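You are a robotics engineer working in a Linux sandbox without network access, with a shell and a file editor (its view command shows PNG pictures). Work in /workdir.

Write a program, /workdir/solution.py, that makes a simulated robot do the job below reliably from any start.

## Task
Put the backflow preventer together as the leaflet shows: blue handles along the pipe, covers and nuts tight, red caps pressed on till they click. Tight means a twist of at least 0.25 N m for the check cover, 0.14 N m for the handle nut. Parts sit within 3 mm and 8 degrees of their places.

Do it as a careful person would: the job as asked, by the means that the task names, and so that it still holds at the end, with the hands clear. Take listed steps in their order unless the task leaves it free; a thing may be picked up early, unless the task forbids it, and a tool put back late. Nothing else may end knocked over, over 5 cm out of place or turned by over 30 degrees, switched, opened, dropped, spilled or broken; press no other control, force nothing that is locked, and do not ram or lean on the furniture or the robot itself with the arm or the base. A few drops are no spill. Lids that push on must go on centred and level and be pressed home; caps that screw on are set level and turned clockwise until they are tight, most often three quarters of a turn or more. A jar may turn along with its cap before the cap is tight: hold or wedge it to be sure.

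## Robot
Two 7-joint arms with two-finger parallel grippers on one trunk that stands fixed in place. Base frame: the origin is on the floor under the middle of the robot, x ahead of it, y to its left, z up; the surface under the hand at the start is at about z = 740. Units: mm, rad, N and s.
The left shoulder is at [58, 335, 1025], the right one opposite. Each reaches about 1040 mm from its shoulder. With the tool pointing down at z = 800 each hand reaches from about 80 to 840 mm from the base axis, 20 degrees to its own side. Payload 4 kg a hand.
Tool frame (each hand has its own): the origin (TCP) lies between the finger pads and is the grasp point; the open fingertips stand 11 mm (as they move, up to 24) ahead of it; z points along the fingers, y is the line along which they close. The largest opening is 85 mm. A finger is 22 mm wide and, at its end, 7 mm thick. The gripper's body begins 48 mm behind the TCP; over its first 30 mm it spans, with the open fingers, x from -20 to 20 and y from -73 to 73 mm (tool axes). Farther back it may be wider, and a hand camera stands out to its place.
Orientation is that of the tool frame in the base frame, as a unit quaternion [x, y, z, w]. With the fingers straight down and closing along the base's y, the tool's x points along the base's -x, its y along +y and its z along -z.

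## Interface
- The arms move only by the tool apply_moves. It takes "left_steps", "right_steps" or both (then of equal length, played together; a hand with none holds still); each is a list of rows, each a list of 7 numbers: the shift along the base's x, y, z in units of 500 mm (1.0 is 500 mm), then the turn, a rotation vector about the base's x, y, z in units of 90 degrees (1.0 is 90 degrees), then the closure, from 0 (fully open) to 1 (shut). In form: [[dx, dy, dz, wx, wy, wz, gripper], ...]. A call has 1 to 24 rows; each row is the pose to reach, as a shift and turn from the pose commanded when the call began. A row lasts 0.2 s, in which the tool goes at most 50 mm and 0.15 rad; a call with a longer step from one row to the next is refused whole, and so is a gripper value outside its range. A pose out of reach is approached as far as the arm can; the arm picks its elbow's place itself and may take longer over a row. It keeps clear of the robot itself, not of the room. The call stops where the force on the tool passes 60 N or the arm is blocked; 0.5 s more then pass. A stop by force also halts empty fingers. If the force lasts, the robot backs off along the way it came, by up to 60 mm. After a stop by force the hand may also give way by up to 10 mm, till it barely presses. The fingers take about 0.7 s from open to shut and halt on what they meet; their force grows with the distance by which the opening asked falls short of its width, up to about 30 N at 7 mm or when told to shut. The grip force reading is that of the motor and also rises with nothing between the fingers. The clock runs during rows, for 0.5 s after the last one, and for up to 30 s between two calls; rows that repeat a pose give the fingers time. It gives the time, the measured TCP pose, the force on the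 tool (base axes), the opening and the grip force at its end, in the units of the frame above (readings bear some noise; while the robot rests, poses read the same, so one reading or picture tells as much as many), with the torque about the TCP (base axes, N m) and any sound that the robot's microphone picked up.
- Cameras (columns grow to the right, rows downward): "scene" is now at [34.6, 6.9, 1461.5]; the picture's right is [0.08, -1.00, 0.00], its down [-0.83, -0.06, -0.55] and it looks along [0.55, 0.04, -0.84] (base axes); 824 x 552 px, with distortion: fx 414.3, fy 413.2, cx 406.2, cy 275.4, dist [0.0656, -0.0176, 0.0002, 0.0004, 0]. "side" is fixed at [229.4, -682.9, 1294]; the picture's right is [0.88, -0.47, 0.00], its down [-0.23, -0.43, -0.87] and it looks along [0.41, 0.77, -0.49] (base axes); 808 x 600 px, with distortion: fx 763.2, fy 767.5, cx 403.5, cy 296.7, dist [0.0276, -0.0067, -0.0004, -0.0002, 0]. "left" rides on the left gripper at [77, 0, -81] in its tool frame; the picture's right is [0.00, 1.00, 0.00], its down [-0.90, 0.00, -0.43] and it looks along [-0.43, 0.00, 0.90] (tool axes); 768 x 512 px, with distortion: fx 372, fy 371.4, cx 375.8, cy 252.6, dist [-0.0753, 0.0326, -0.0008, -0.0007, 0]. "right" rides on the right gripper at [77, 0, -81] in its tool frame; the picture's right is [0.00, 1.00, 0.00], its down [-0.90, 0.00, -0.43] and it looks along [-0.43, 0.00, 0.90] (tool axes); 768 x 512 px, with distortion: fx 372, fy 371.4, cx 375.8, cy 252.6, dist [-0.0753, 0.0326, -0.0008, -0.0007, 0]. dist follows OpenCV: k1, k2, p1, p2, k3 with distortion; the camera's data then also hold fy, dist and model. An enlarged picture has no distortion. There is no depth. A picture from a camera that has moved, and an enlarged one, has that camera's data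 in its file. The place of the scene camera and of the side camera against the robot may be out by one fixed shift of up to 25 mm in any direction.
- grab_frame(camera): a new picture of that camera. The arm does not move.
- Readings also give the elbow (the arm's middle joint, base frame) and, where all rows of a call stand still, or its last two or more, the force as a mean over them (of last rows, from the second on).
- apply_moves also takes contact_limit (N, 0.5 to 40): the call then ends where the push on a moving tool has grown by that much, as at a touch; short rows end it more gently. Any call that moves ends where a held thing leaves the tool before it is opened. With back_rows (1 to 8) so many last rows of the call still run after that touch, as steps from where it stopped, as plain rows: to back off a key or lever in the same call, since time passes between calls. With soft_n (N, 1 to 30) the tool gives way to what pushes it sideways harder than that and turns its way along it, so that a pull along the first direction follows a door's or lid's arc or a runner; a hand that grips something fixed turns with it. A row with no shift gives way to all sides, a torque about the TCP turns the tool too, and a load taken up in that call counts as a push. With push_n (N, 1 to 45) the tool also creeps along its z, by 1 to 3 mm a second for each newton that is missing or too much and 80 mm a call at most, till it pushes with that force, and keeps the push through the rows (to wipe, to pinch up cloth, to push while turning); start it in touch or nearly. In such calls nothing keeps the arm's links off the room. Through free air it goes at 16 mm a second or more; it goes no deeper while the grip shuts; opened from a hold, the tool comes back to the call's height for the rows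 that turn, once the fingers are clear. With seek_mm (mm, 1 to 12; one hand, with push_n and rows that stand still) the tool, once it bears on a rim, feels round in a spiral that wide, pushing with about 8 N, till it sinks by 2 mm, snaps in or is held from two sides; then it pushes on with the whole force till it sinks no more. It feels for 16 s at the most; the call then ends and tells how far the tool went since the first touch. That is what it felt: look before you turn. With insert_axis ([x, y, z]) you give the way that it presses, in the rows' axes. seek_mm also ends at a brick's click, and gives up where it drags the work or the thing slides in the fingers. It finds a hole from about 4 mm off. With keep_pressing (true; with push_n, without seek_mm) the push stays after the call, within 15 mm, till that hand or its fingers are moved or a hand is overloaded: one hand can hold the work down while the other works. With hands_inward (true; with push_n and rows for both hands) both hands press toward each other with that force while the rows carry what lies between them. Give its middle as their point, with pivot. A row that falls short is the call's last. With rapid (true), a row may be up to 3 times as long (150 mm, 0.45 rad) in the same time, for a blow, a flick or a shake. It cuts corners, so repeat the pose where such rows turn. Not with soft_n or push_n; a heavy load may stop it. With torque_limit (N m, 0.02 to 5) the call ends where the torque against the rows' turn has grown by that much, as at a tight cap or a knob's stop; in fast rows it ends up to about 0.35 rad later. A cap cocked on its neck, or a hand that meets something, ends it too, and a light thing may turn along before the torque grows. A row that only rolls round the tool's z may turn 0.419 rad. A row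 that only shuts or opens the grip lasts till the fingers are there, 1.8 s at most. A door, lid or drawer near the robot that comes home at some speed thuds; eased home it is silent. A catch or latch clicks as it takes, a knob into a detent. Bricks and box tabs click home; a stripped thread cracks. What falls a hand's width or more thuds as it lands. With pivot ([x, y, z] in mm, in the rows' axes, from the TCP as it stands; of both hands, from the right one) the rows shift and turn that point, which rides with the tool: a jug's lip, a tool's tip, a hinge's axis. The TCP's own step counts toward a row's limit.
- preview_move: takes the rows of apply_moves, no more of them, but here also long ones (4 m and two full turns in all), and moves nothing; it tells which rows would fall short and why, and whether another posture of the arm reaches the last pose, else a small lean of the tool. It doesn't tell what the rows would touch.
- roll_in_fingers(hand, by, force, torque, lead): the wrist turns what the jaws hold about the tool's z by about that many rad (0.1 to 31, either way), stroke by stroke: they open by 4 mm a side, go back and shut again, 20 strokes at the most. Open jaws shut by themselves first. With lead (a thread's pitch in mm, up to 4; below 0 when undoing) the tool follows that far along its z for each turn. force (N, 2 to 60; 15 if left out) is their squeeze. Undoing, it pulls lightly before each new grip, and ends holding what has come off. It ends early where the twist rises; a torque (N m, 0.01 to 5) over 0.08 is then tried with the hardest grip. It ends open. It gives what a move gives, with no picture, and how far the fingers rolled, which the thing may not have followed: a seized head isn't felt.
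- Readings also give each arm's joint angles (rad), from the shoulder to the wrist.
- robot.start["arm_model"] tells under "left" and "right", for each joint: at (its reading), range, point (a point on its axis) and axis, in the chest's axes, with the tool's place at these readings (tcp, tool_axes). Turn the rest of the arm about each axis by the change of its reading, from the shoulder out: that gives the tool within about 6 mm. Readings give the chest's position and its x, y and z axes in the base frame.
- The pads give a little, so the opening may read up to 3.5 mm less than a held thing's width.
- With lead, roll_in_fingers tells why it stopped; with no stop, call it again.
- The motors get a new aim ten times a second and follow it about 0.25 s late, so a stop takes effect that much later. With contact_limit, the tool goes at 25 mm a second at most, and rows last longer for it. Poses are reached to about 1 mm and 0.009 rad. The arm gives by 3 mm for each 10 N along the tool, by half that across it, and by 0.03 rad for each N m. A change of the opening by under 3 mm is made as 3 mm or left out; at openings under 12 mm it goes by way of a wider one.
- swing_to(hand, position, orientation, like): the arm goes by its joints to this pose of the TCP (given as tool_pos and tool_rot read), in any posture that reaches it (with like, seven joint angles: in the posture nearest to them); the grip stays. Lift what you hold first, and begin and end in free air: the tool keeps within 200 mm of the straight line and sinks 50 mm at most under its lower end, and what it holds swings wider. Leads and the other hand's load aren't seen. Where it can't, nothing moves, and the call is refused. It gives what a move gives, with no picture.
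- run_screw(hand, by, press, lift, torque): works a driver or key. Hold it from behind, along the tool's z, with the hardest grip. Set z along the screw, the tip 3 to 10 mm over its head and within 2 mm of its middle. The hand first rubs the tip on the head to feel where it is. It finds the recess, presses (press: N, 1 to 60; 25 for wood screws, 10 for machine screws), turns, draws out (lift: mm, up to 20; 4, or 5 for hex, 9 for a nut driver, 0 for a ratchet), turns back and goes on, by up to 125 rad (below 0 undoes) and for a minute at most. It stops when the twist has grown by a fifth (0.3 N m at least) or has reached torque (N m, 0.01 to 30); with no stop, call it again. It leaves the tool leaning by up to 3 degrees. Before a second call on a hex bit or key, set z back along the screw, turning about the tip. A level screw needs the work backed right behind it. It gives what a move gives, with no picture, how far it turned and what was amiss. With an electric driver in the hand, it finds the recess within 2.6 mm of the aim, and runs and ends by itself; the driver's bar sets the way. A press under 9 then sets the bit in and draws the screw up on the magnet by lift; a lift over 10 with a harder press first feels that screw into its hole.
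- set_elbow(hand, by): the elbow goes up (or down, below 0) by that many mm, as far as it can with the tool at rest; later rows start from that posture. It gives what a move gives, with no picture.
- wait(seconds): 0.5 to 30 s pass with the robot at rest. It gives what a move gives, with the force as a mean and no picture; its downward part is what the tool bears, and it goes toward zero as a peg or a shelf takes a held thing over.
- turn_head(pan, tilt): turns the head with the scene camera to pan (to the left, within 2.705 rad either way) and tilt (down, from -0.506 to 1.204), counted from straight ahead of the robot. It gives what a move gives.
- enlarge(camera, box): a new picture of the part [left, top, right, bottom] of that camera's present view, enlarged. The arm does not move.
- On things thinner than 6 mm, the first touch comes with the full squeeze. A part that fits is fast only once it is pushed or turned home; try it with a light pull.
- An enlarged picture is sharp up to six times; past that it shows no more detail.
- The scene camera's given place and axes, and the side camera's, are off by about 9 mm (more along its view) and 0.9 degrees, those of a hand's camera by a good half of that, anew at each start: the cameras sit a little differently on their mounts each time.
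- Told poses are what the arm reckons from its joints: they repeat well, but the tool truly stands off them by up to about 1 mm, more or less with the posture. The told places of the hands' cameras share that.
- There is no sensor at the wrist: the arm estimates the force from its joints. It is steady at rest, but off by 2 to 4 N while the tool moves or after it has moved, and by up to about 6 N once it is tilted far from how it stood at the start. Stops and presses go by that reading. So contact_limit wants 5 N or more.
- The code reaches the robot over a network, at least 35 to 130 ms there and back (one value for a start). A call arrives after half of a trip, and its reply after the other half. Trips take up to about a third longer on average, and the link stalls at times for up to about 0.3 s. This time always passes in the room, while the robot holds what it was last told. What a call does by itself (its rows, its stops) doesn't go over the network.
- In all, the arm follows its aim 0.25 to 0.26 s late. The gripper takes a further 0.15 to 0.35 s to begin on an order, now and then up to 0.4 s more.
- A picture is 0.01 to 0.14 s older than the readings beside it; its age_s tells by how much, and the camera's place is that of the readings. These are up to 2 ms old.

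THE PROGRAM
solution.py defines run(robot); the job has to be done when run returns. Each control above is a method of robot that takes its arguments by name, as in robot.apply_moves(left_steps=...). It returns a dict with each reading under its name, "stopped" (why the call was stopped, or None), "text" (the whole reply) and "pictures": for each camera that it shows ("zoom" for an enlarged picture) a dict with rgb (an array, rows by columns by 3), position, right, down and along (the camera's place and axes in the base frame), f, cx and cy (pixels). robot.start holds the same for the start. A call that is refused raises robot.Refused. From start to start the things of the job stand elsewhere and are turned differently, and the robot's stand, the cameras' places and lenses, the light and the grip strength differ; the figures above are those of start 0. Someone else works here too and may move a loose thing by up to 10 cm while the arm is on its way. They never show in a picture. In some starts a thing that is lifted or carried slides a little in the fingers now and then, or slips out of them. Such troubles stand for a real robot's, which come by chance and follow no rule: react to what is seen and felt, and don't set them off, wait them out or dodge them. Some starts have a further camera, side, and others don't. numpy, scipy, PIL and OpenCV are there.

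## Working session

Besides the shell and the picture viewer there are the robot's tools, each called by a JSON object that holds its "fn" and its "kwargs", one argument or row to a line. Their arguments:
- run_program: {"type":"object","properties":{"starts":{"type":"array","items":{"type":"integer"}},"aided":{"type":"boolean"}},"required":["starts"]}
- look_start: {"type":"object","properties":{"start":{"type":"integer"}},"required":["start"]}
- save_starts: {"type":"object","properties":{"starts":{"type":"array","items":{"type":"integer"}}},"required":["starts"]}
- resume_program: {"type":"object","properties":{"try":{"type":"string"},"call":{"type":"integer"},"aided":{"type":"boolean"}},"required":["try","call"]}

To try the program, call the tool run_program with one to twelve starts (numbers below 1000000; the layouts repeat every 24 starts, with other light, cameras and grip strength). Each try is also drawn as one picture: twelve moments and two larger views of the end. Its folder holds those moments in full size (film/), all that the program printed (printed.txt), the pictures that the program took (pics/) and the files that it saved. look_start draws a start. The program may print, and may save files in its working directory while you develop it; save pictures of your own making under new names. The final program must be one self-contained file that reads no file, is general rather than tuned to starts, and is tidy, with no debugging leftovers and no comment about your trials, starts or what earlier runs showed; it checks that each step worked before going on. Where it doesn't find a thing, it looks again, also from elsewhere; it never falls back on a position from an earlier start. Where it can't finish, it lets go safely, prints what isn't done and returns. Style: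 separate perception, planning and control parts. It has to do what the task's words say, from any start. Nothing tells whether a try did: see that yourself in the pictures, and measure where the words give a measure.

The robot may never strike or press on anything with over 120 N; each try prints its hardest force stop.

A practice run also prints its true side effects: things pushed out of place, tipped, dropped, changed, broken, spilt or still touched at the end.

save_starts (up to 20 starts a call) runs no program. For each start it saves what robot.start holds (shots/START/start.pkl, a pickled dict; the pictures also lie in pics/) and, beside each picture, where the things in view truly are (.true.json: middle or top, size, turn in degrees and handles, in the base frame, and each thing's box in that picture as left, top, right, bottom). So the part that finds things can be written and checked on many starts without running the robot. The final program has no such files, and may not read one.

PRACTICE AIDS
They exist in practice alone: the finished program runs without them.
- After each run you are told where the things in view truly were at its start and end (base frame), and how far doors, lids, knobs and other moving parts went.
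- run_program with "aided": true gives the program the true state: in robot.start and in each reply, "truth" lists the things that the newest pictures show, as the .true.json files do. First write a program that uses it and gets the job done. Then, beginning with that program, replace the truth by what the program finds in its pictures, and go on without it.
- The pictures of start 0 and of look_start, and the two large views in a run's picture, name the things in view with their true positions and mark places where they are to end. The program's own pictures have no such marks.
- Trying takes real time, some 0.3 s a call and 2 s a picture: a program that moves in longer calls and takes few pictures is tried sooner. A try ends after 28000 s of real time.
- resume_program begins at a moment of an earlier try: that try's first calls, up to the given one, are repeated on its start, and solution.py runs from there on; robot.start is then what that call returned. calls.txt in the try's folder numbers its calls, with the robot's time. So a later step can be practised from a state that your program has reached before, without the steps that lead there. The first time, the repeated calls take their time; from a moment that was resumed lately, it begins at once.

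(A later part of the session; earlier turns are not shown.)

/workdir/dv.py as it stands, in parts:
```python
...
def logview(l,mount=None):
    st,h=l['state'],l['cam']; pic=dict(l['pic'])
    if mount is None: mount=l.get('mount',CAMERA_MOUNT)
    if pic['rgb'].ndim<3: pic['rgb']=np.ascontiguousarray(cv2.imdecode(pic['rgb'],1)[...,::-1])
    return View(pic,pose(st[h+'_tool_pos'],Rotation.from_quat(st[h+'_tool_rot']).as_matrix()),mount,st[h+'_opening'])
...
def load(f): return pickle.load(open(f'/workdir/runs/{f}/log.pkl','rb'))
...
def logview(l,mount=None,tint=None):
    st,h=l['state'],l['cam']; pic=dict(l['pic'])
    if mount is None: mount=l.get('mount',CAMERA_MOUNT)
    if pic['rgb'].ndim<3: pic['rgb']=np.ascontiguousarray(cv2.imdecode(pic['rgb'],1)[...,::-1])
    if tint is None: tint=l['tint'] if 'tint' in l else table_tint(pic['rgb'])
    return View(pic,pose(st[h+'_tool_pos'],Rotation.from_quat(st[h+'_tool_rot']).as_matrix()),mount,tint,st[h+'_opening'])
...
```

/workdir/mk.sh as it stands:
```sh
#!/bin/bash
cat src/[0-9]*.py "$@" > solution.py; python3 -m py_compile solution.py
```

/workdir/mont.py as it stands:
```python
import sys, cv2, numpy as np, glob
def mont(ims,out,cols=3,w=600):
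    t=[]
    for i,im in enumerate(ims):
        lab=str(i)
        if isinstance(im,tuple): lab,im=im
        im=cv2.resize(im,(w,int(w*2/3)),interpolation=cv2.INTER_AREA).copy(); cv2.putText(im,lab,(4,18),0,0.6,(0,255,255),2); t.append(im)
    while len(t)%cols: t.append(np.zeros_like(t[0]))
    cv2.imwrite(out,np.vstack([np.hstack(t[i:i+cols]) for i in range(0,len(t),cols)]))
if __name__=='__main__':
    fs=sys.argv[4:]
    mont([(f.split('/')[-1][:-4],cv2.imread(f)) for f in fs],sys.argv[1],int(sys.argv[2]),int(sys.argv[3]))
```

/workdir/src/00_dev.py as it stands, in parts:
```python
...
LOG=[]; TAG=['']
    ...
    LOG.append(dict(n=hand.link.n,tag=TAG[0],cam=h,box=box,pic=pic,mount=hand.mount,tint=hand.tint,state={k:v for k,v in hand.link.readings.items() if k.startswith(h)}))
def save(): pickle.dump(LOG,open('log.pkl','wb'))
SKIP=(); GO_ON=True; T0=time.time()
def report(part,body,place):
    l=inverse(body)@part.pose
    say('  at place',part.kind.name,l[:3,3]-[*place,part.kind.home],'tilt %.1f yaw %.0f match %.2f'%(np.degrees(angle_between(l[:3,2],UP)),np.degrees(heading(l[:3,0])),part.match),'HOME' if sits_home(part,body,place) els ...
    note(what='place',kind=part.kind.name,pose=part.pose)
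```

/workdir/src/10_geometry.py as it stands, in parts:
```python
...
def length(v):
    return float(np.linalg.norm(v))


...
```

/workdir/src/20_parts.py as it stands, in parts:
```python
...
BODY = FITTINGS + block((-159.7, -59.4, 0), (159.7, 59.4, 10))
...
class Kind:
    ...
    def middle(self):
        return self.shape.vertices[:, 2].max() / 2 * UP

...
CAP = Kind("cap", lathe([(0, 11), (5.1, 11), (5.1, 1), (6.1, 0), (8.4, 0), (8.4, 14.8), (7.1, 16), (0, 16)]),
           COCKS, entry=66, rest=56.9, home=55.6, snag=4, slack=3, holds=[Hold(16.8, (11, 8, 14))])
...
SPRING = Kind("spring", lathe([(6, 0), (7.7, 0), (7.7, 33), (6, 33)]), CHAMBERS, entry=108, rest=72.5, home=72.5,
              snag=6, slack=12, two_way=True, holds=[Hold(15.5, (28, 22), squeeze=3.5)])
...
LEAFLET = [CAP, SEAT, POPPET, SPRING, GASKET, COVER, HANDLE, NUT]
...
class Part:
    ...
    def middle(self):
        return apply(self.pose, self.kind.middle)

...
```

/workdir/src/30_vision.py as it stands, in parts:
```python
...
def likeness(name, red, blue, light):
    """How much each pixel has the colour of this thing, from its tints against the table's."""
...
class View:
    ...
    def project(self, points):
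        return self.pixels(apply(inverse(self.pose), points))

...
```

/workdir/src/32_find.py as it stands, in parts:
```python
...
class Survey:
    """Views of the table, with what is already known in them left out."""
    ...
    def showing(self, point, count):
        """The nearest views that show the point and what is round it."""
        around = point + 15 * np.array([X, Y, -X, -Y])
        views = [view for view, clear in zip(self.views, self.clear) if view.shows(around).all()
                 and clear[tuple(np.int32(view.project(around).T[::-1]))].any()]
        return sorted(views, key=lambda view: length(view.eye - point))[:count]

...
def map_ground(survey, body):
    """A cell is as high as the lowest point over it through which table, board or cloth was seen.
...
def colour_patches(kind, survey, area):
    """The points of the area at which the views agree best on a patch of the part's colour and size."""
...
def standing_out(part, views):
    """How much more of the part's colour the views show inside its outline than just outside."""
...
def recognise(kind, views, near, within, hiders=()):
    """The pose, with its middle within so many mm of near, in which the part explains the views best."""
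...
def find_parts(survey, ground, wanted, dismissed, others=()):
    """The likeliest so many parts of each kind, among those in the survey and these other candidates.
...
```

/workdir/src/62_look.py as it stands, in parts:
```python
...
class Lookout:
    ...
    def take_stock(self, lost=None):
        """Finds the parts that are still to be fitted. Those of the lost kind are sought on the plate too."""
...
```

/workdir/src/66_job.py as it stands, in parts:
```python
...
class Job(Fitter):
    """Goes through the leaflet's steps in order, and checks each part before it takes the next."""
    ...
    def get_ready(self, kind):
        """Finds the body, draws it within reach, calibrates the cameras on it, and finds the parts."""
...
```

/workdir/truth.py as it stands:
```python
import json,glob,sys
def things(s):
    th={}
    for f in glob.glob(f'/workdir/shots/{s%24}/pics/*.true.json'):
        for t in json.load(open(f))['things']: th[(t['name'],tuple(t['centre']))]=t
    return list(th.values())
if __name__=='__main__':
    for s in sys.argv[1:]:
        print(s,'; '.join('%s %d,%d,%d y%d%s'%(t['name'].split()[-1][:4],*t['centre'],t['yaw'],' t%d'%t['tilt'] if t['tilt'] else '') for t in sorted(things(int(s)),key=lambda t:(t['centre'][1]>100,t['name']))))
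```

```bash
cd /workdir && cat devrun.py devresume.py dv.py brief.sh t_inv.py; cat final.py; df -h /workdir | tail -1; nproc; free -g
```

```text
def run(robot):
    try: Job(robot).run()
    except Exception: import traceback; say(traceback.format_exc()); print("EXC")
    finally: save()
class Proxy:
    def __init__(s,robot,start): s._r=robot; s.start=start
    def __getattr__(s,k): return getattr(s._r,k)
def resumed(robot,run_name,n,done,extra=()):
    s0=pickle.load(open('/workdir/shots/0/start.pkl','rb')); L=[l for l in pickle.load(open(f'/workdir/runs/{run_name}/log.pkl','rb')) if l['n']<=n]
    start={**s0,**{k:v for k,v in robot.start.items() if k!='pictures'}}; start['pictures']={}
    for h in ('left','right'):
        pic=dict([l for l in L if l['cam']==h and l['box'] is None][0]['pic']); pic['rgb']=np.ascontiguousarray(cv2.imdecode(pic['rgb'],1)[...,::-1]); start['pictures'][h]=pic
    job=Job(Proxy(robot,start)); K={k.name:k for k in LEAFLET}; sc=job.scene
    for hand in job.hands:
        l=[l for l in L if l['cam']==hand.side][-1]; hand.mount,hand.tint=l['mount'],l['tint']; hand.posture=np.array(s0[hand.side+'_joint angles'])
    F=[f for l in L for f in l.get('fits',[])]; f=[f for f in F if 'ground' in f][-1]
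    sc.body=f['body']; sc.ground=Ground(np.float32(f['ground'][0]),None,f['ground'][1]); sc.loose=[Part(K[k],p) for k,p in f['loose'] if k not in done]
    for k,pl in [(K[k],pl) for k in done for pl in K[k].places]+[(K[k],pl) for k,pl in extra]: sc.fitted[k,pl]=pose((*pl,k.home))
    sc.pegs=[(rod(K[f["kind"]].radius-3,-12,1),pose(Part(K[f['kind']],f['pose']).middle)) for f in F if f.get('what')=='last' and on_peg(Part(K[f['kind']],f['pose']))]
    return job
def run(robot):
    try: trial(robot)
    except Exception: import traceback; say(traceback.format_exc()); print("EXC")
    finally: save()
"""development helpers (new core)"""
import pickle, sys, glob, json, time, os
os.environ['OPENBLAS_NUM_THREADS']='1'
import numpy as np, cv2
from mont import mont
for f in sorted(glob.glob('/workdir/src/[1-9]*.py')): exec(compile(open(f).read(),f,'exec'))
np.set_printoptions(precision=2, suppress=True, linewidth=170)
def logview(l,mount=None):
    st,h=l['state'],l['cam']; pic=dict(l['pic'])
    if mount is None: mount=l.get('mount',CAMERA_MOUNT)
    if pic['rgb'].ndim<3: pic['rgb']=np.ascontiguousarray(cv2.imdecode(pic['rgb'],1)[...,::-1])
    return View(pic,pose(st[h+'_tool_pos'],Rotation.from_quat(st[h+'_tool_rot']).as_matrix()),mount,st[h+'_opening'])
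def draw(view,items,scale=1,spacing=5,crop=False):
    im=cv2.resize(view.rgb[...,::-1],None,fx=scale,fy=scale,interpolation=cv2.INTER_CUBIC)
    for k,(shape,T) in enumerate(items):
        e,s=shape.outline(apply(inverse(T),view.pose[:3,3]),spacing/view.focal[0]/scale)
        P=apply(T,shape.on_edges(e,s)[0]); P=P[apply(inverse(view.pose),P)[:,2]>5]
        for u in (view.project(P)+.5)*scale-.5:
            if abs(u).max()<5000: cv2.circle(im,tuple(int(round(v*16)) for v in u),10,[(0,255,0),(255,0,255),(0,255,255),(255,255,0)][k%4],-1,cv2.LINE_AA,4)
    if crop:
        c=view.project(apply(items[0][1],items[0][0].vertices))*scale; lo,hi=c.min(0),c.max(0); m=(lo+hi)/2; r=max((hi-lo)[1],(hi-lo)[0]/1.5)*.58*crop
        im=cv2.warpAffine(im,np.array([[1,0,-m[0]+1.5*r],[0,1,-m[1]+r]])*(150/r),(450,300),flags=cv2.INTER_CUBIC)
    return im
def load(f): return pickle.load(open(f'/workdir/runs/{f}/log.pkl','rb'))
_tint={}
def logview(l,mount=None,tint=None):
    st,h=l['state'],l['cam']; pic=dict(l['pic'])
    if mount is None: mount=l.get('mount',CAMERA_MOUNT)
    if pic['rgb'].ndim<3: pic['rgb']=np.ascontiguousarray(cv2.imdecode(pic['rgb'],1)[...,::-1])
    if tint is None: tint=l['tint'] if 'tint' in l else table_tint(pic['rgb'])
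    return View(pic,pose(st[h+'_tool_pos'],Rotation.from_quat(st[h+'_tool_rot']).as_matrix()),mount,tint,st[h+'_opening'])
KINDS={k.name:k for k in LEAFLET}
def mapim(m,lo=0,hi=1): return cv2.cvtColor(np.uint8(255*rise(np.float32(m),lo,hi))[::-1,::-1],cv2.COLOR_GRAY2BGR)
#!/bin/bash
# one line a part
grep "=====\|lowered\|eased\|rolled [0-9]\|at place\|SETBACK\|pressed\|cap top\|^plan\|Traceback\|Error" runs/$1/say.txt | grep -v "^  \." | sed 's/=====/\n=/; s/lowered short/ls/; s/at place [a-z]*/@/; s/match//; s/ yaw [-0-9]*//; s/^plan (0, [^)]*) w [0-9.]* cost [0-9.]* lean 0 -> ([^)]*) cost [0-9.]* drop 0.0 lean 0//; s/rolled/r/; s/height/h/; s/  */ /g' | tr '\n' ' ' | sed 's/ = /\n/g' | cut -c1-${2:-400}; echo
from dv import *
import truth as T
cal=pickle.load(open('tmp/cal.pkl','rb'))
def world(s):
    L=load(f'022_start{s}'); V=[logview(l,cal[s,l['cam']]) for l in L]
    B=find_body(Survey(V)).pose; S=Survey(V,[(BODY,B)]); return V,B,Survey(V,[(BODY,B)]),map_ground(S,B)
if __name__=='__main__':
  for s in map(int,sys.argv[1:]):
    V,B,S,g=world(s); t0=time.time()
    P=find_parts(S,g,{k:len(k.places) for k in LEAFLET},[]); out=[]
    for k in LEAFLET:
        th=[t for t in T.things(s) if t['name'].endswith(k.name)]; o=k.name[:4]; hit=0
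        for r in [p for p in P if p.kind is k]:
            t=min(th,key=lambda t:length(r.middle-t['centre'])); d=length(r.middle-t['centre']); hit+=d<12; tl=np.degrees(r.tilt)
            o+=' %.2f'%r.rating+(('[d%.0f]'%d if d>3 else '')+('[t%d:%d]'%(tl,t['tilt']) if abs(tl-t['tilt'])>6 else '') if d<12 else '(%d,%d t%d)'%(*r.middle[:2],tl))
        e=find_parts.extra[k]
        out.append(o+(' MISS' if hit<len(th) else '')+(' >%.2f'%e[0].rating if e else ''))
    print(s,' | '.join(out),round(time.time()-t0),'s',flush=True)
    pickle.dump((B,g.heights,g.bare,[(p.kind.name,p.pose) for p in P]),open(f'tmp/world{s}.pkl','wb'))
import glob,re,ast
t=''.join(open(f).read() for f in sorted(glob.glob('/workdir/src/[1-9]*.py')))
t=''.join(l for l in t.splitlines(True) if '#DEV' not in l)
open('/workdir/final_solution.py','w').write(t)
for k,l in enumerate(t.split('\n')):
    if len(l)>120: print('long',k+1,l.strip()[:110])
tree=ast.parse(t)
names={n.name for n in ast.walk(tree) if isinstance(n,(ast.FunctionDef,ast.ClassDef))}|{x.id for n in tree.body if isinstance(n,ast.Assign) for g in n.targets for x in ast.walk(g) if isinstance(x,ast.Name)}
for n in sorted(names):
    if len(re.findall(r'\b%s\b'%n,t))<2 and not n.startswith('__'): print('unused',n)
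for w in ('say(','note(','TAG','SKIP','GO_ON','keep(','trace(','report(','time.','open('):
    if w in t: print('leftover',w)
print(len(t.split('\n')),'lines')
/dev/vda        252G  2.5G   79G   3% /
2
               total        used        free      shared  buff/cache   available
Mem:               3           0           3           0           0           3
Swap:              0           0           0
```

```bash
cd /workdir && grep -n -E "^(=====|SETBACK|stock|plan|inspect)" runs/031_start70/say.txt | cut -c1-260 | sed -n 1,90p; python3 truth.py 70
```

```text
64:stock cover[ 660. -313.  766.] t0 r0.70; cover[665. 306. 768.] t0 r0.59; handle[712. 445. 750.] t11 r0.94; handle[ 774. -340.  763.] t0 r0.81; poppet[498. 286. 761.] t0 r0.59; poppet[ 571. -175.  757.] t51 r0.56; cap[732. 347. 756.] t0 r0.75; cap[ 713. -258
65:===== cap right (-86, -40) [ 713. -258.  754.] 167.4 real 246
68:inspect cap [ 713.79 -259.21  757.  ] moved [ 1.27 -1.3   3.24] foot 749.0 tilt 0.0 match 0.75 out 0.76
69:plan (0, 11, 7) w 16.8 cost 0.2 lean 0 -> (-86, -40) cost 0.0 drop 0.0 lean 0
102:===== cap left (86, -40) [732. 347. 756.] 238.6 real 330
106:inspect cap [732.29 347.15 757.  ] moved [-0.1   0.11  1.28] foot 749.0 tilt 0.0 match 0.73 out 0.75
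107:plan (0, 11, 7) w 16.8 cost 0.6 lean 0 -> (86, -40) cost 0.0 drop 0.0 lean 0
141:===== cap right (0, -40) [ 744. -276.  753.] 298.7 real 402
145:inspect cap [ 745.3  -276.86  757.  ] moved [ 1.19 -0.47  3.87] foot 749.0 tilt 0.0 match 0.73 out 0.76
146:plan (0, 11, 7) w 16.8 cost 0.1 lean 0 -> (0, -40) cost 0.0 drop 0.0 lean 0
179:===== seat left (-42, 0) [541. 356. 760.] 355.0 real 466
183:inspect seat [541.11 356.37 761.54] moved [-0.18 -0.01  1.16] foot 740.0 tilt 28.9 match 0.86 out 0.71
186:inspect seat [541.07 356.43 761.54] moved [-0.22  0.06  1.16] foot 740.0 tilt 28.9 match 0.84 out 0.66
187:plan (-10, 27, 2) w 36 cost 6.5 lean 19 -> (-42, 0) cost 0.7 drop 0.0 lean 10
208:===== seat right (42, 0) [ 588. -251.  762.] 406.7 real 519
212:inspect seat [ 588.06 -252.08  764.46] moved [ 0.09 -1.17  2.74] foot 749.0 tilt 0.0 match 0.81 out 0.59
213:plan (0, 27, 5) w 36 cost 1.7 lean 0 -> (42, 0) cost 1.0 drop 0.8 lean 0
236:===== poppet left (-42, 0) [498. 286. 761.] 450.6 real 569
240:inspect poppet [498.3  286.17 763.31] moved [0.55 0.22 2.16] foot 740.0 tilt 0.1 match 0.85 out 0.71
241:plan (0, 39, 7) w 9 cost 0.1 lean 0 -> (-42, 0) cost 0.1 drop 0.0 lean 0
262:===== poppet right (42, 0) [ 571. -175.  757.] 493.6 real 615
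267:inspect poppet [ 571.13 -176.92  762.37] moved [-0.23 -2.11  5.06] foot 740.0 tilt 40.9 match 0.79 out 0.85
270:inspect poppet [ 571.14 -177.13  762.37] moved [-0.22 -2.32  5.06] foot 740.0 tilt 40.9 match 0.73 out 0.88
271:plan (10, 39, 7) w 9 cost 6.4 lean 31 -> (42, 0) cost 2.1 drop 1.2 lean 10
293:===== spring right (-42, 0) [ 482. -223.  753.] 548.7 real 675
296:inspect spring [ 483.59 -224.14  755.61] moved [ 1.67 -1.21  2.12] foot 739.1 tilt 0.0 match 0.87 out 0.59
297:plan (0, 28, 7) w 15.5 cost 0.1 lean 0 -> (-42, 0) cost 0.0 drop 0.0 lean 0
318:===== spring right (42, 0) [ 871. -138.  781.] 589.3 real 725
321:inspect spring [ 878.48 -141.04  781.2 ] moved [ 7.85 -2.68  0.26] foot 770.7 tilt 79.7 match 0.63 out 0.41
323:inspect spring [ 879.26 -145.5   768.95] moved [  8.64  -7.13 -11.98] foot 750.8 tilt 29.4 match 0.65 out 0.45
324:plan (20, 28, 2) w 15.5 cost 13.3 lean 30 -> (42, 0) cost 2.5 drop 0.0 lean 20
330:SETBACK spring Setback the fingers did not close on the spring as planned
333:===== spring right (42, 0) [ 879. -145.  769.] 610.3 real 747
336:inspect spring [ 881.25 -145.09  752.62] moved [  1.99   0.41 -16.33] foot 743.4 tilt 95.7 match 0.62 out 0.39
338:inspect spring [ 889.12 -153.63  768.8 ] moved [ 9.86 -8.13 -0.16] foot 760.8 tilt 91.0 match 0.25 out 0.08
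339:SETBACK spring Missing the spring is not where it was seen
357:stock cover[666. 306. 767.] t0 r0.72; cover[ 659. -311.  765.] t0 r0.50; handle[713. 446. 751.] t11 r0.83; handle[ 774. -342.  754.] t0 r0.62; gasket[ 662. -235.  759.] t0 r0.46; gasket[665. 230. 759.] t0 r0.41; spring[621.  77. 751.] t86 r0.28; nut[731. 3
359:===== spring left (42, 0) [621.  77. 751.] 654.9 real 811
363:inspect spring [612.18  57.19 758.24] moved [ -8.95 -19.75   6.78] foot 748.2 tilt 81.4 match 0.00 out 0.02
365:inspect spring [634.82  87.23 761.63] moved [13.7  10.3  10.16] foot 743.9 tilt 38.2 match 0.23 out 0.17
366:SETBACK spring Missing the spring is not where it was seen
381:stock cover[666. 306. 767.] t0 r0.74; cover[ 658. -311.  766.] t0 r0.57; handle[712. 445. 751.] t12 r0.88; handle[ 776. -343.  752.] t0 r0.61; gasket[ 661. -236.  759.] t0 r0.48; gasket[669. 233. 761.] t0 r0.37; spring[ 721. -387.  756.] t16 r0.35; nut[730
383:===== spring right (42, 0) [ 721. -387.  756.] 721.5 real 905
386:inspect spring [ 720.77 -388.96  759.26] moved [-0.67 -1.94  3.21] foot 741.3 tilt 14.9 match 0.38 out 0.19
389:inspect spring [ 722.39 -379.19  753.27] moved [ 0.95  7.84 -2.78] foot 735.9 tilt 42.1 match 0.17 out 0.14
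390:SETBACK spring Missing the spring is not where it was seen
408:stock cover[ 660. -313.  766.] t0 r0.71; cover[666. 306. 768.] t0 r0.59; handle[712. 446. 750.] t11 r0.93; handle[ 774. -341.  763.] t0 r0.80; gasket[ 660. -237.  758.] t0 r0.53; gasket[667. 232. 761.] t0 r0.45; spring[732. 379. 752.] t15 r0.27; nut[ 722. 
410:===== spring left (42, 0) [732. 379. 752.] 796.7 real 1000
414:inspect spring [729.2  379.95 761.59] moved [-2.51  1.04  9.42] foot 743.5 tilt 18.4 match 0.34 out 0.18
417:inspect spring [732.61 382.54 761.4 ] moved [0.9  3.63 9.22] foot 743.4 tilt 33.3 match 0.16 out 0.10
418:SETBACK spring Missing the spring is not where it was seen
435:stock cover[666. 306. 767.] t0 r0.71; cover[ 659. -311.  766.] t0 r0.56; handle[713. 445. 751.] t12 r0.87; handle[ 776. -343.  753.] t0 r0.66; gasket[ 662. -235.  759.] t0 r0.48; gasket[665. 230. 760.] t0 r0.42; spring[879.  -4. 766.] t47 r0.26; nut[731. 3
437:===== spring right (42, 0) [879.  -4. 766.] 870.3 real 1096
440:inspect spring [882.48  13.45 774.69] moved [ 3.93 17.52  8.55] foot 760.7 tilt 64.7 match 0.50 out 0.45
442:inspect spring [881.49   4.76 787.35] moved [ 2.94  8.82 21.21] foot 769.4 tilt 16.5 match 0.52 out 0.46
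443:plan (40, 28, 2) w 15.5 cost 13.9 lean 39 -> (42, 0) cost 11.0 drop 0.9 lean 40
446:SETBACK spring Setback the spring has moved
449:===== spring left (42, 0) [881.   5. 787.] 904.5 real 1135
453:inspect spring [883.3   12.79 788.58] moved [1.81 8.03 1.22] foot 770.4 tilt 29.0 match 0.57 out 0.54
455:inspect spring [882.81  18.65 789.45] moved [ 1.32 13.89  2.09] foot 780.4 tilt 85.3 match 0.57 out 0.56
456:plan (-70, 28, 2) w 15.5 cost 21.2 lean 38 -> (42, 0) cost 34.1 drop 3.3 lean 70
462:SETBACK spring Setback the fingers did not close on the spring as planned
465:===== spring left (42, 0) [883.  19. 789.] 932.0 real 1161
468:inspect spring [883.16  30.63 800.08] moved [ 0.35 11.98 10.63] foot 788.8 tilt 76.6 match 0.55 out 0.58
470:inspect spring [883.12  17.86 775.14] moved [  0.31  -0.79 -14.31] foot 764.9 tilt 80.4 match 0.53 out 0.55
471:plan (80, 28, 5) w 15.5 cost 18.4 lean 44 -> [460.  160.  747.7] cost 5.1 drop 0.0 lean 10
477:SETBACK spring Setback the fingers did not close on the spring as planned
480:===== spring left (42, 0) [883.  18. 775.] 957.0 real 1189
483:inspect spring [886.77  30.99 782.69] moved [ 3.65 13.13  7.56] foot 764.5 tilt 29.4 match 0.62 out 0.40
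485:inspect spring [886.88  27.37 777.28] moved [3.77 9.51 2.15] foot 759.2 tilt 30.2 match 0.62 out 0.38
486:plan (30, 28, 3.5) w 15.5 cost 14.4 lean 36 -> (42, 0) cost 6.5 drop 0.8 lean 30
492:SETBACK spring Setback the fingers did not close on the spring as planned
495:===== spring left (42, 0) [887.  27. 777.] 978.0 real 1210
498:inspect spring [887.25  40.45 792.12] moved [ 0.37 13.08 14.83] foot 774.1 tilt 33.8 match 0.62 out 0.47
500:inspect spring [887.78  43.54 788.56] moved [ 0.9  16.17 11.27] foot 774.0 tilt 118.6 match 0.56 out 0.54
501:plan (-50, 28, 2) w 15.5 cost 21.0 lean 38 -> (42, 0) cost 18.1 drop 2.0 lean 50
504:SETBACK spring Setback the spring has moved
507:===== spring left (42, 0) [888.  44. 789.] 995.1 real 1229
510:inspect spring [887.58  41.65 787.46] moved [-0.2  -1.89 -1.1 ] foot 769.4 tilt 33.0 match 0.60 out 0.46
512:inspect spring [887.54  40.44 786.08] moved [-0.24 -3.1  -2.48] foot 768.1 tilt 34.6 match 0.60 out 0.47
513:plan (30, 28, 2) w 15.5 cost 33.7 lean 38 -> (42, 0) cost 5.5 drop 0.0 lean 30
519:SETBACK spring Setback the fingers did not close on the spring as planned
522:===== spring left (42, 0) [888.  40. 786.] 1017.0 real 1250
525:inspect spring [887.3   40.6  786.36] moved [-0.24  0.16  0.29] foot 768.5 tilt 35.3 match 0.59 out 0.46
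527:inspect spring [887.33  46.89 797.72] moved [-0.21  6.46 11.65] foot 780.3 tilt 41.4 match 0.60 out 0.53
528:plan (-60, 28, 2) w 15.5 cost 16.6 lean 39 -> (42, 0) cost 25.7 drop 2.8 lean 60
531:SETBACK spring Setback the spring has moved
534:===== spring left (42, 0) [887.  47. 798.] 1034.6 real 1269
537:inspect spring [887.94  54.07 800.31] moved [0.61 7.17 2.59] foot 788.1 tilt 72.7 match 0.53 out 0.55
539:inspect spring [889.41  57.65 793.86] moved [ 2.08 10.76 -3.86] foot 782.7 tilt 77.1 match 0.47 out 0.55
70 prev 649,-11,785 y33; cove 659,-313,768 y-91; popp 570,-177,763 y10 t41; seat 587,-253,764 y-132; spri 483,-225,756 y-147; gask 660,-238,761 y-91; nut 722,-390,760 y-91; hand 775,-345,754 y125; cove 665,305,768 y-90; popp 498,286,763 y122; seat 541,356,762 y-17 t29; spri 527,428,747 y-92 t90; gask 665,230,761 y-90; nut 730,380,760 y-90; hand 711,445,751 y-38 t14; cap 732,347,757 y-116
```

```bash
cd /workdir && python3 - <<'E'
import re
s=open('src/00_dev.py').read()
s=s.replace("def save(): pickle.dump(LOG,open('log.pkl','wb'))","""def save():
    for k in range(0,len(LOG),60): pickle.dump(LOG[k:k+60],open('log%02d.pkl'%(k//60),'wb'))
def load_log(f):
    import glob
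    return [l for p in sorted(glob.glob(f'/workdir/runs/{f}/log*.pkl')) for l in pickle.load(open(p,'rb'))]""")
open('src/00_dev.py','w').write(s)
s=open('dv.py').read()
s=s.replace("def load(f): return pickle.load(open(f'/workdir/runs/{f}/log.pkl','rb'))","def load(f): return [l for p in sorted(glob.glob(f'/workdir/runs/{f}/log*.pkl')) for l in pickle.load(open(p,'rb'))]")
open('dv.py','w').write(s)
s=open('devresume.py').read()
s=s.replace("pickle.load(open(f'/workdir/runs/{run_name}/log.pkl','rb'))","load_log(run_name)")
open('devresume.py','w').write(s)
E
grep -l "log.pkl" *.py
cat > tr1.py <<'E'
def trial(robot):
    job=Job(robot); job.get_ready(CAP)
    job.take_stock(); job.take_stock()
E
./mk.sh devresume.py tr1.py; cat show.py; cat truth.py; grep -n "body" runs/031_start86/say.txt | grep -v "^[0-9]*:  \." | sed -n 1,60p | cut -c1-200
```

```text
ba0.py
camtool.py
fit2.py
fitbody.py
fitparts.py
ortho.py
solution.py
xl2.py
xlib.py
"""show RUN n1 n2 ... : logged pictures (by call number) with their fits"""
from dv import *
def picture(l,size=(480,320),raw=False):
    v=logview(l); items=[]
    for f in l.get('fits',[]):
        if 'kind' in f and not raw: items.append((BODY if f['kind']=='body' else KINDS[f['kind']].shape,f['pose']))
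    im=cv2.resize(draw(v,items[-2:],1,7),size,interpolation=cv2.INTER_AREA)
    cv2.putText(im,'%d %s'%(l['n'],l['tag']),(4,16),0,.5,(255,255,255),2); cv2.putText(im,'%d %s'%(l['n'],l['tag']),(4,16),0,.5,(0,0,0),1); return im
if __name__=='__main__':
    L=load(sys.argv[1]); ims=[]
    for a in sys.argv[2:]:
        raw=a.endswith('r'); a=a.rstrip('r')
        lo,hi=(a.split('-')*2)[:2] if '-' in a else (a,a)
        ims+=[picture(l,raw=raw) for l in L if int(lo)<=l['n']<=int(hi)]
    ims+=[ims[0]*0]*(-len(ims)%3)
    cv2.imwrite('tmp/a.png',np.vstack([np.hstack(ims[k:k+3]) for k in range(0,len(ims),3)]))
import json,glob,sys
def things(s):
    th={}
    for f in glob.glob(f'/workdir/shots/{s%24}/pics/*.true.json'):
        for t in json.load(open(f))['things']: th[(t['name'],tuple(t['centre']))]=t
    return list(th.values())
if __name__=='__main__':
    for s in sys.argv[1:]:
        print(s,'; '.join('%s %d,%d,%d y%d%s'%(t['name'].split()[-1][:4],*t['centre'],t['yaw'],' t%d'%t['tilt'] if t['tilt'] else '') for t in sorted(things(int(s)),key=lambda t:(t['centre'][1]>100,t['name']))))
17:survey body [550.81  14.48 740.  ] -8.841150028604137 0.6890366026708779
24:body [-0.18 -0.2   0.08] [-0.13  0.04  0.01] z 739.39 match 0.68
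58:survey body [528.57  -6.79 739.89] -9.598641560835521 0.6919980697441719
73:body [-0.79  0.38 -1.75] [-0.09  0.05 -0.01] z 738.15 match 0.72
76:body [ 0.25 -0.51  0.29] [-0.01  0.05  0.01] z 738.44 match 0.75
86:body [-0.03  0.   -0.16] [-0.16  0.05  0.06] z 738.28 match 0.74
112:body [-0.38  0.54  1.17] [-0.08 -0.    0.52] z 739.45 match 0.79
115:body [-0.11 -0.04 -0.16] [-0.17  0.06  0.06] z 739.30 match 0.76
128:body [0.28 0.12 0.33] [-0.08  0.01 -0.08] z 739.62 match 0.78
169:survey body [529.07  -6.59 739.98] -9.318819269951767 0.6696396669185005
215:survey body [529.94  -7.26 740.04] -9.162917759021827 0.7038227916387899
231:body [-1.96  0.89 -1.72] [ 0.    0.12 -0.3 ] z 738.32 match 0.70
234:body [ 0.16 -0.2   0.24] [-0.03  0.05 -0.15] z 738.56 match 0.67
247:body [-0.31  0.15 -0.12] [0.17 0.19 0.08] z 738.45 match 0.67
270:body [-0.04 -1.35  1.01] [-0.02  0.02  0.82] z 739.45 match 0.68
273:body [-0.19  0.11  0.27] [-0.08  0.03 -0.12] z 739.73 match 0.70
299:body [-0.07  0.84 -1.72] [-0.11  0.05 -0.75] z 738.00 match 0.67
302:body [-0.12 -0.15  0.3 ] [-0.07  0.1   0.04] z 738.30 match 0.70
329:body [-1.25 11.3   0.07] [ 0.01 -0.    0.45] z 738.37 match 0.24
330:SETBACK poppet Missing the body is not where it was
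348:survey body [528.45  -6.52 739.9 ] -9.585350455659185 0.6820195759592463
375:body [-3.53 12.51 -0.09] [-0.   -0.    0.58] z 739.81 match 0.26
376:SETBACK poppet Missing the body is not where it was
394:survey body [528.98  -6.48 739.97] -9.322878238396369 0.6551270072469121
458:body [-0.03 12.54 -0.02] [-0.    0.    0.68] z 739.95 match 0.24
459:SETBACK poppet Missing the body is not where it was
477:survey body [529.51  -7.57 740.04] -9.236666634681157 0.6855143973135295
504:body [-0.14  6.15 -0.03] [-0.   -0.    0.01] z 740.01 match 0.18
505:SETBACK poppet Missing the body is not where it was
523:survey body [528.4   -6.64 739.9 ] -9.557913775918935 0.6783450383663261
555:body [0.01 0.78 0.12] [-0.   -0.    0.09] z 740.02 match 0.78
559:body [-0.04 -0.19  0.68] [ 0.01  0.02 -0.07] z 740.70 match 0.73
582:body [-0.52 -0.22 -2.47] [-0.11  0.05  0.04] z 738.23 match 0.72
585:body [-0.25 -0.33 -0.08] [-0.1   0.06  0.03] z 738.15 match 0.72
607:body [ 0.36 -0.04  0.23] [-0.13  0.1  -0.03] z 738.38 match 0.71
610:body [-0.2  -0.16 -0.07] [-0.14  0.1   0.03] z 738.31 match 0.71
636:body [-1.26 -0.85  2.05] [-0.04  0.16  0.24] z 740.35 match 0.71
639:body [-0.16  0.19 -0.23] [ 0.    0.41 -0.02] z 740.13 match 0.73
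643:body [ 0.35  0.15 -0.07] [-0.    0.37 -0.07] z 740.06 match 0.74
666:body [ 1.3  -0.84 -0.78] [-0.16  0.12  0.42] z 739.28 match 0.72
669:body [-0.13  0.54  0.46] [-0.19  0.14 -0.12] z 739.74 match 0.72
699:body [ 0.14  0.97 -1.53] [-0.12  0.09 -0.52] z 738.21 match 0.63
702:body [-0.06  0.35  0.54] [ 0.04  0.1  -0.1 ] z 738.75 match 0.67
730:body [-0.26 -0.87  0.77] [-0.09 -0.04  0.62] z 739.52 match 0.64
733:body [0.08 0.01 0.18] [-0.08  0.02  0.09] z 739.70 match 0.68
767:body [ 0.02  0.89 -1.26] [-0.05  0.07 -0.54] z 738.43 match 0.67
770:body [-0.17 -0.14 -0.22] [-0.04  0.05 -0.1 ] z 738.22 match 0.65
774:body [ 0.02 -0.09  0.29] [-0.01  0.08 -0.  ] z 738.51 match 0.64
805:body [0.08 0.04 0.38] [-0.07  0.03  0.37] z 738.89 match 0.73
808:body [0.6  0.31 0.82] [-0.05 -0.01  0.23] z 739.71 match 0.69
832:body [-0.49 -0.27 -1.37] [ 0.05  0.11 -0.61] z 738.33 match 0.56
835:body [ 0.36 -0.4   0.55] [0.1  0.15 0.05] z 738.88 match 0.57
858:body [-0.32  0.36  0.67] [0.04 0.01 0.39] z 739.55 match 0.71
861:body [ 0.36  0.65 -0.12] [ 0.02 -0.02  0.17] z 739.43 match 0.72
901:body [-0.59 -1.23 -1.9 ] [ 0.03  0.11 -0.47] z 737.53 match 0.57
904:body [0.2  0.26 0.38] [-0.08  0.18 -0.15] z 737.91 match 0.62
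```

{"fn": "run_program", "kwargs": {
  "starts": [70,100,107,113]
}}

```text
start 70: the program ran to its end; ended at 268 s after 159 calls; force stops 0; side effects: none; picture: runs/037_start70/film.png
truly, at the start (base frame, mm): backflow preventer middle [649.0, -11.0, 785.0], turned 33.0 degrees; check seat middle [541.0, 356.0, 762.0], turned -17.0 degrees; check poppet middle [498.0, 286.0, 763.0], turned 122.0 degrees; check spring middle [527.0, 428.0, 747.0], turned -92.0 degrees; cover gasket middle [665.0, 230.0, 761.0], turned -90.0 degrees; tee handle middle [711.0, 445.0, 751.0], turned -38.0 degrees; check seat middle [587.0, -253.0, 764.0], turned -132.0 degrees; check poppet middle [570.0, -177.0, 763.0], turned 10.0 degrees; check spring middle [483.0, -225.0, 756.0], turned -147.0 degrees; cover gasket middle [660.0, -238.0, 761.0], turned -91.0 degrees; tee handle middle [775.0, -345.0, 754.0], turned 125.0 degrees; check cover middle [665.0, 305.0, 768.0], turned -90.0 degrees; handle nut middle [730.0, 380.0, 760.0], turned -90.0 degrees; test cock cap middle [732.0, 347.0, 757.0], turned -116.0 degrees; check cover middle [659.0, -313.0, 768.0], turned -91.0 degrees; handle nut middle [722.0, -390.0, 760.0], turned -91.0 degrees
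truly, at the end (base frame, mm): backflow preventer middle [569.0, 24.0, 785.0], turned 33.0 degrees; check seat middle [541.0, 356.0, 762.0], turned -17.0 degrees; check poppet middle [498.0, 286.0, 763.0], turned 122.0 degrees; check spring middle [527.0, 428.0, 747.0], turned -92.0 degrees; cover gasket middle [665.0, 230.0, 761.0], turned -90.0 degrees; tee handle middle [711.0, 445.0, 751.0], turned -38.0 degrees; check seat middle [587.0, -253.0, 764.0], turned -132.0 degrees; check poppet middle [570.0, -177.0, 763.0], turned 10.0 degrees; check spring middle [483.0, -225.0, 756.0], turned -147.0 degrees; cover gasket middle [660.0, -238.0, 761.0], turned -91.0 degrees; tee handle middle [775.0, -345.0, 754.0], turned 125.0 degrees; check cover middle [665.0, 305.0, 768.0], turned -90.0 degrees; handle nut middle [730.0, 380.0, 760.0], turned -90.0 degrees; test cock cap middle [732.0, 347.0, 757.0], turned -116.0 degrees; check cover middle [659.0, -313.0, 768.0], turned -91.0 degrees; handle nut middle [722.0, -390.0, 760.0], turned -91.0 degrees

start 100: the program ran to its end; ended at 277 s after 158 calls; force stops 0; side effects: none; picture: runs/037_start100/film.png
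truly, at the start (base frame, mm): backflow preventer middle [635.0, 207.0, 785.0], turned 4.0 degrees; check seat middle [519.0, 423.0, 764.0], turned 44.0 degrees; check poppet middle [457.0, 382.0, 763.0], turned -54.0 degrees; check spring middle [498.0, 317.0, 747.0], turned -5.0 degrees; cover gasket middle [615.0, 380.0, 761.0], turned -90.0 degrees; tee handle middle [674.0, 603.0, 749.0], turned 1.0 degrees; check seat middle [545.0, -100.0, 765.0], turned -90.0 degrees; check poppet middle [530.0, -7.0, 750.0], turned 48.0 degrees; check spring middle [463.0, -143.0, 756.0], turned 121.0 degrees; cover gasket middle [615.0, -100.0, 761.0], turned -90.0 degrees; tee handle middle [682.0, -128.0, 755.0], turned 129.0 degrees; check cover middle [625.0, 483.0, 768.0], turned -160.0 degrees; handle nut middle [680.0, 530.0, 760.0], turned -90.0 degrees; test cock cap middle [709.0, 444.0, 757.0], turned -110.0 degrees; check cover middle [598.0, -210.0, 769.0], turned 29.0 degrees; handle nut middle [680.0, -250.0, 761.0], turned -90.0 degrees
truly, at the end (base frame, mm): backflow preventer middle [578.0, 165.0, 785.0], turned 5.0 degrees; check seat middle [519.0, 423.0, 764.0], turned 44.0 degrees; check poppet middle [457.0, 382.0, 763.0], turned -54.0 degrees; check spring middle [498.0, 317.0, 747.0], turned -5.0 degrees; cover gasket middle [615.0, 380.0, 761.0], turned -90.0 degrees; tee handle middle [674.0, 603.0, 749.0], turned 1.0 degrees; check seat middle [545.0, -100.0, 765.0], turned -90.0 degrees; check poppet middle [530.0, -7.0, 750.0], turned 48.0 degrees; check spring middle [463.0, -143.0, 756.0], turned 121.0 degrees; cover gasket middle [615.0, -100.0, 761.0], turned -90.0 degrees; tee handle middle [682.0, -128.0, 755.0], turned 129.0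 degrees; check cover middle [625.0, 483.0, 768.0], turned -160.0 degrees; handle nut middle [680.0, 530.0, 760.0], turned -90.0 degrees; test cock cap middle [709.0, 444.0, 757.0], turned -110.0 degrees; check cover middle [598.0, -210.0, 769.0], turned 29.0 degrees; handle nut middle [680.0, -250.0, 761.0], turned -90.0 degrees

start 107: the program ran to its end; ended at 271 s after 160 calls; force stops 0; side effects: none; picture: runs/037_start107/film.png
truly, at the start (base frame, mm): backflow preventer middle [610.0, -42.0, 785.0], turned 28.0 degrees; check seat middle [479.0, 212.0, 755.0], turned 25.0 degrees; check poppet middle [585.0, 270.0, 772.0], turned 52.0 degrees; check spring middle [584.0, 169.0, 747.0], turned -1.0 degrees; cover gasket middle [663.0, 233.0, 761.0], turned -91.0 degrees; tee handle middle [635.0, 406.0, 754.0], turned 54.0 degrees; check seat middle [593.0, -215.0, 765.0], turned -148.0 degrees; check poppet middle [574.0, -351.0, 772.0], turned 151.0 degrees; check spring middle [541.0, -412.0, 756.0], turned 133.0 degrees; cover gasket middle [665.0, -250.0, 761.0], turned -90.0 degrees; tee handle middle [807.0, -333.0, 755.0], turned -71.0 degrees; check cover middle [664.0, 308.0, 768.0], turned -91.0 degrees; handle nut middle [730.0, 383.0, 760.0], turned -91.0 degrees; test cock cap middle [746.0, 265.0, 757.0], turned 139.0 degrees; check cover middle [665.0, -325.0, 769.0], turned -90.0 degrees; handle nut middle [730.0, -400.0, 761.0], turned -90.0 degrees
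truly, at the end (base frame, mm): backflow preventer middle [549.0, -26.0, 785.0], turned 29.0 degrees; check seat middle [479.0, 212.0, 755.0], turned 25.0 degrees; check poppet middle [585.0, 270.0, 772.0], turned 52.0 degrees; check spring middle [584.0, 169.0, 747.0], turned -1.0 degrees; cover gasket middle [663.0, 233.0, 761.0], turned -91.0 degrees; tee handle middle [635.0, 406.0, 754.0], turned 54.0 degrees; check seat middle [593.0, -215.0, 765.0], turned -148.0 degrees; check poppet middle [574.0, -351.0, 772.0], turned 151.0 degrees; check spring middle [541.0, -412.0, 756.0], turned 133.0 degrees; cover gasket middle [665.0, -250.0, 761.0], turned -90.0 degrees; tee handle middle [807.0, -333.0, 755.0], turned -71.0 degrees; check cover middle [664.0, 308.0, 768.0], turned -91.0 degrees; handle nut middle [730.0, 383.0, 760.0], turned -91.0 degrees; test cock cap middle [746.0, 265.0, 757.0], turned 139.0 degrees; check cover middle [665.0, -325.0, 769.0], turned -90.0 degrees; handle nut middle [730.0, -400.0, 761.0], turned -90.0 degrees

start 113: the program ran to its end; ended at 260 s after 160 calls; force stops 0; side effects: none; picture: runs/037_start113/film.png
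truly, at the start (base frame, mm): backflow preventer middle [627.0, 42.0, 785.0], turned 40.0 degrees; check seat middle [455.0, 364.0, 755.0], turned 169.0 degrees; check poppet middle [518.0, 444.0, 763.0], turned 10.0 degrees; check spring middle [575.0, 285.0, 765.0], turned 49.0 degrees; cover gasket middle [665.0, 280.0, 761.0], turned -90.0 degrees; tee handle middle [685.0, 425.0, 754.0], turned -94.0 degrees; check seat middle [572.0, -210.0, 765.0], turned 108.0 degrees; check poppet middle [595.0, -270.0, 776.0], turned -90.0 degrees; check spring middle [551.0, -139.0, 747.0], turned -174.0 degrees; cover gasket middle [665.0, -200.0, 761.0], turned -90.0 degrees; tee handle middle [794.0, -282.0, 755.0], turned 166.0 degrees; check cover middle [665.0, 355.0, 768.0], turned -90.0 degrees; handle nut middle [730.0, 430.0, 760.0], turned -90.0 degrees; test cock cap middle [768.0, 378.0, 757.0], turned -88.0 degrees; check cover middle [665.0, -275.0, 769.0], turned -90.0 degrees; handle nut middle [730.0, -350.0, 761.0], turned -90.0 degrees
truly, at the end (base frame, mm): backflow preventer middle [586.0, 56.0, 785.0], turned 40.0 degrees; check seat middle [455.0, 364.0, 755.0], turned 169.0 degrees; check poppet middle [518.0, 444.0, 763.0], turned 10.0 degrees; check spring middle [575.0, 285.0, 765.0], turned 49.0 degrees; cover gasket middle [665.0, 280.0, 761.0], turned -90.0 degrees; tee handle middle [685.0, 425.0, 754.0], turned -94.0 degrees; check seat middle [572.0, -210.0, 765.0], turned 108.0 degrees; check poppet middle [595.0, -270.0, 776.0], turned -90.0 degrees; check spring middle [551.0, -139.0, 747.0], turned -174.0 degrees; cover gasket middle [665.0, -200.0, 761.0], turned -90.0 degrees; tee handle middle [794.0, -282.0, 755.0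], turned 166.0 degrees; check cover middle [665.0, 355.0, 768.0], turned -90.0 degrees; handle nut middle [730.0, 430.0, 760.0], turned -90.0 degrees; test cock cap middle [768.0, 378.0, 757.0], turned -88.0 degrees; check cover middle [665.0, -275.0, 769.0], turned -90.0 degrees; handle nut middle [730.0, -350.0, 761.0], turned -90.0 degrees
```

```bash
cd /workdir; ls runs/037_start70; for s in 70 100 107 113; do echo == $s; grep "^stock" runs/037_start$s/say.txt | tr ';' '\n' | grep -E "spring|nut|stock" | cut -c1-60 | tr '\n' ';'; echo; done
```

```text
calls.txt
film
film.png
log00.pkl
log01.pkl
pics
printed.txt
say.txt
solution.py
== 70
stock cover[ 659. -313.  766.] t0 r0.71; spring[ 480. -222.  755.] t0 r0.41; spring[732. 376. 751.] t21 r0.30; nut[ 720. -388.  757.] t26 r0.50; nut[539. 430. 744.] t77 r0.40;stock cover[666. 306. 768.] t0 r0.73; spring[ 484. -220.  758.] t4 r0.50; spring[ 880. -188.  761.] t48 r0.24; nut[730. 381. 761.] t0 r0.49; nut[ 721. -387.  762.] t48 r0.41;stock cover[665. 306. 767.] t0 r0.70; spring[ 482. -221.  755.] t0 r0.51; spring[ 727. -390.  754.] t30 r0.33; nut[731. 381. 764.] t15 r0.46; nut[522. 428. 751.] t67 r0.41;
== 100
stock cover[ 598. -209.  768.] t0 r0.70; spring[ 463. -141.  757.] t0 r0.62; spring[499. 319. 748.] t86 r0.42; nut[ 680. -249.  760.] t0 r0.46; nut[828. 127. 761.] t75 r0.35;stock cover[623. 484. 768.] t0 r0.74; spring[ 465. -142.  755.] t0 r0.52; spring[499. 317. 751.] t65 r0.49; nut[678. 532. 759.] t14 r0.78; nut[ 680. -249.  764.] t15 r0.62;stock cover[ 598. -209.  768.] t0 r0.73; spring[ 463. -142.  756.] t0 r0.65; spring[500. 317. 751.] t67 r0.43; nut[ 680. -249.  763.] t0 r0.53; nut[750. 480. 768.] t93 r0.24;
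== 107
stock cover[ 664. -324.  769.] t0 r0.64; spring[ 539. -413.  755.] t5 r0.70; spring[586. 168. 748.] t90 r0.45; nut[ 729. -401.  759.] t0 r0.48; nut[731. 383. 763.] t0 r0.46;stock cover[664. 307. 767.] t0 r0.61; spring[ 540. -412.  754.] t0 r0.49; spring[588. 168. 751.] t91 r0.36; nut[ 728. -397.  763.] t50 r0.44; nut[731. 382. 763.] t0 r0.36;stock cover[ 663. -324.  768.] t0 r0.58; spring[ 540. -412.  753.] t3 r0.59; spring[587. 169. 749.] t92 r0.39; nut[ 729. -399.  761.] t0 r0.62; nut[732. 381. 760.] t20 r0.39;
== 113
stock cover[666. 356. 768.] t0 r0.62; spring[576. 285. 763.] t0 r0.46; spring[ 553. -138.  752.] t61 r0.41; nut[ 729. -350.  757.] t0 r0.51; nut[730. 431. 761.] t0 r0.50;stock cover[666. 356. 769.] t0 r0.72; spring[576. 286. 765.] t0 r0.52; spring[873.  35. 768.] t59 r0.39; nut[ 729. -350.  763.] t45 r0.45; nut[ 551. -137.  751.] t78 r0.42;stock cover[665. 356. 768.] t0 r0.75; spring[576. 286. 766.] t0 r0.51; spring[ 552. -140.  748.] t88 r0.36; nut[730. 431. 761.] t0 r0.46; nut[874. 111. 753.] t73 r0.37;
```

```bash
cd /workdir && cat > t_inv.py <<'E'
from dv import *
import truth as T
def surveys(run):
    L=load(run); mounts={h:[l for l in L if l['cam']==h][-1]['mount'] for h in ('left','right')}; out=[]
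    for k,l in enumerate(L):
        for f in l.get('fits',[]):
            if 'ground' in f: out.append(([logview(m,mounts[m['cam']]) for m in L[k-11:k+1]],f['body']))
    return out
def world(run,k):
    V,B=surveys(run)[k]; S=Survey(V,[(BODY,B)]); return V,B,Survey(V,[(BODY,B)]),map_ground(S,B)
if __name__=='__main__':
  for a in sys.argv[1:]:
   s=int(a.split('start')[1])
   for j in range(len(surveys(a))):
    V,B,S,g=world(a,j); t0=time.time()
    P=find_parts(S,g,{k:len(k.places) for k in LEAFLET},[]); out=[]
    for k in LEAFLET:
        th=[t for t in T.things(s) if t['name'].endswith(k.name)]; o=k.name[:4]; hit=0
        for r in [p for p in P if p.kind is k]:
            t=min(th,key=lambda t:length(r.middle-t['centre'])); d=length(r.middle-t['centre']); hit+=d<12; tl=np.degrees(r.tilt)
            o+=' %.2f'%r.rating+(('[d%.0f]'%d if d>5 else '') if d<12 else '(%d,%d t%d)'%(*r.middle[:2],tl) if k is not CAP else '')
        e=find_parts.extra[k]
        out.append(o+(' MISS' if hit<len(th) else '')+(' >%.2f'%e[0].rating if e else ''))
    print(s,j,' | '.join(out),round(time.time()-t0),'s',flush=True)
E
cat > t_spr.py <<'E'
from t_inv import *
ims=[]
for run,j,p in (('037_start70',0,(527,428,747)),('037_start70',1,(527,428,747)),('037_start113',1,(551,-139,747))):
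    V,B,S,g=world(run,j); p=np.array(p,float)
    pts=list(itertools.islice(colour_patches(SPRING,S,np.uint8(g.top)),40))
    print([ (k,q.round()) for k,q in enumerate(pts) if length(q-p)<25])
    vs=S.showing(p,4); row=[];row2=[]
    for v in vs:
        u=v.project(p).astype(int); M=np.array([[4,0,120-4*u[0]],[0,4,100-4*u[1]]],float)
        row.append(cv2.warpAffine(v.rgb[...,::-1],M,(240,200),flags=cv2.INTER_CUBIC))
        row2.append(cv2.warpAffine(cv2.cvtColor(np.uint8(255*likeness('spring',*v.colours)),8),M,(240,200)))
    z=[row[0]*0]*(4-len(row))
    ims.append(np.hstack(row+z+(row2+z)[:2]))
    r=recognise(SPRING,vs,p,10,S.known[:1]); print(r.middle,np.degrees(r.tilt),r.match,standing_out(r,vs))
cv2.imwrite('tmp/a.png',np.vstack(ims))
E
rm -f tmp/a.png; python3 t_spr.py
```

```text
[(29, array([536., 428., 756.]))]
[534.35 429.9  742.47] 93.00060090459645 0.5574476307643452 0.27241993782132173
[]
[534.88 427.85 744.43] 87.0676354559837 0.5251354420319947 0.28389042977130774
[(14, array([ 552., -138.,  756.]))]
[ 553.82 -142.17  750.39] 60.54275163967531 0.5072850515864382 0.3808156695476798
```

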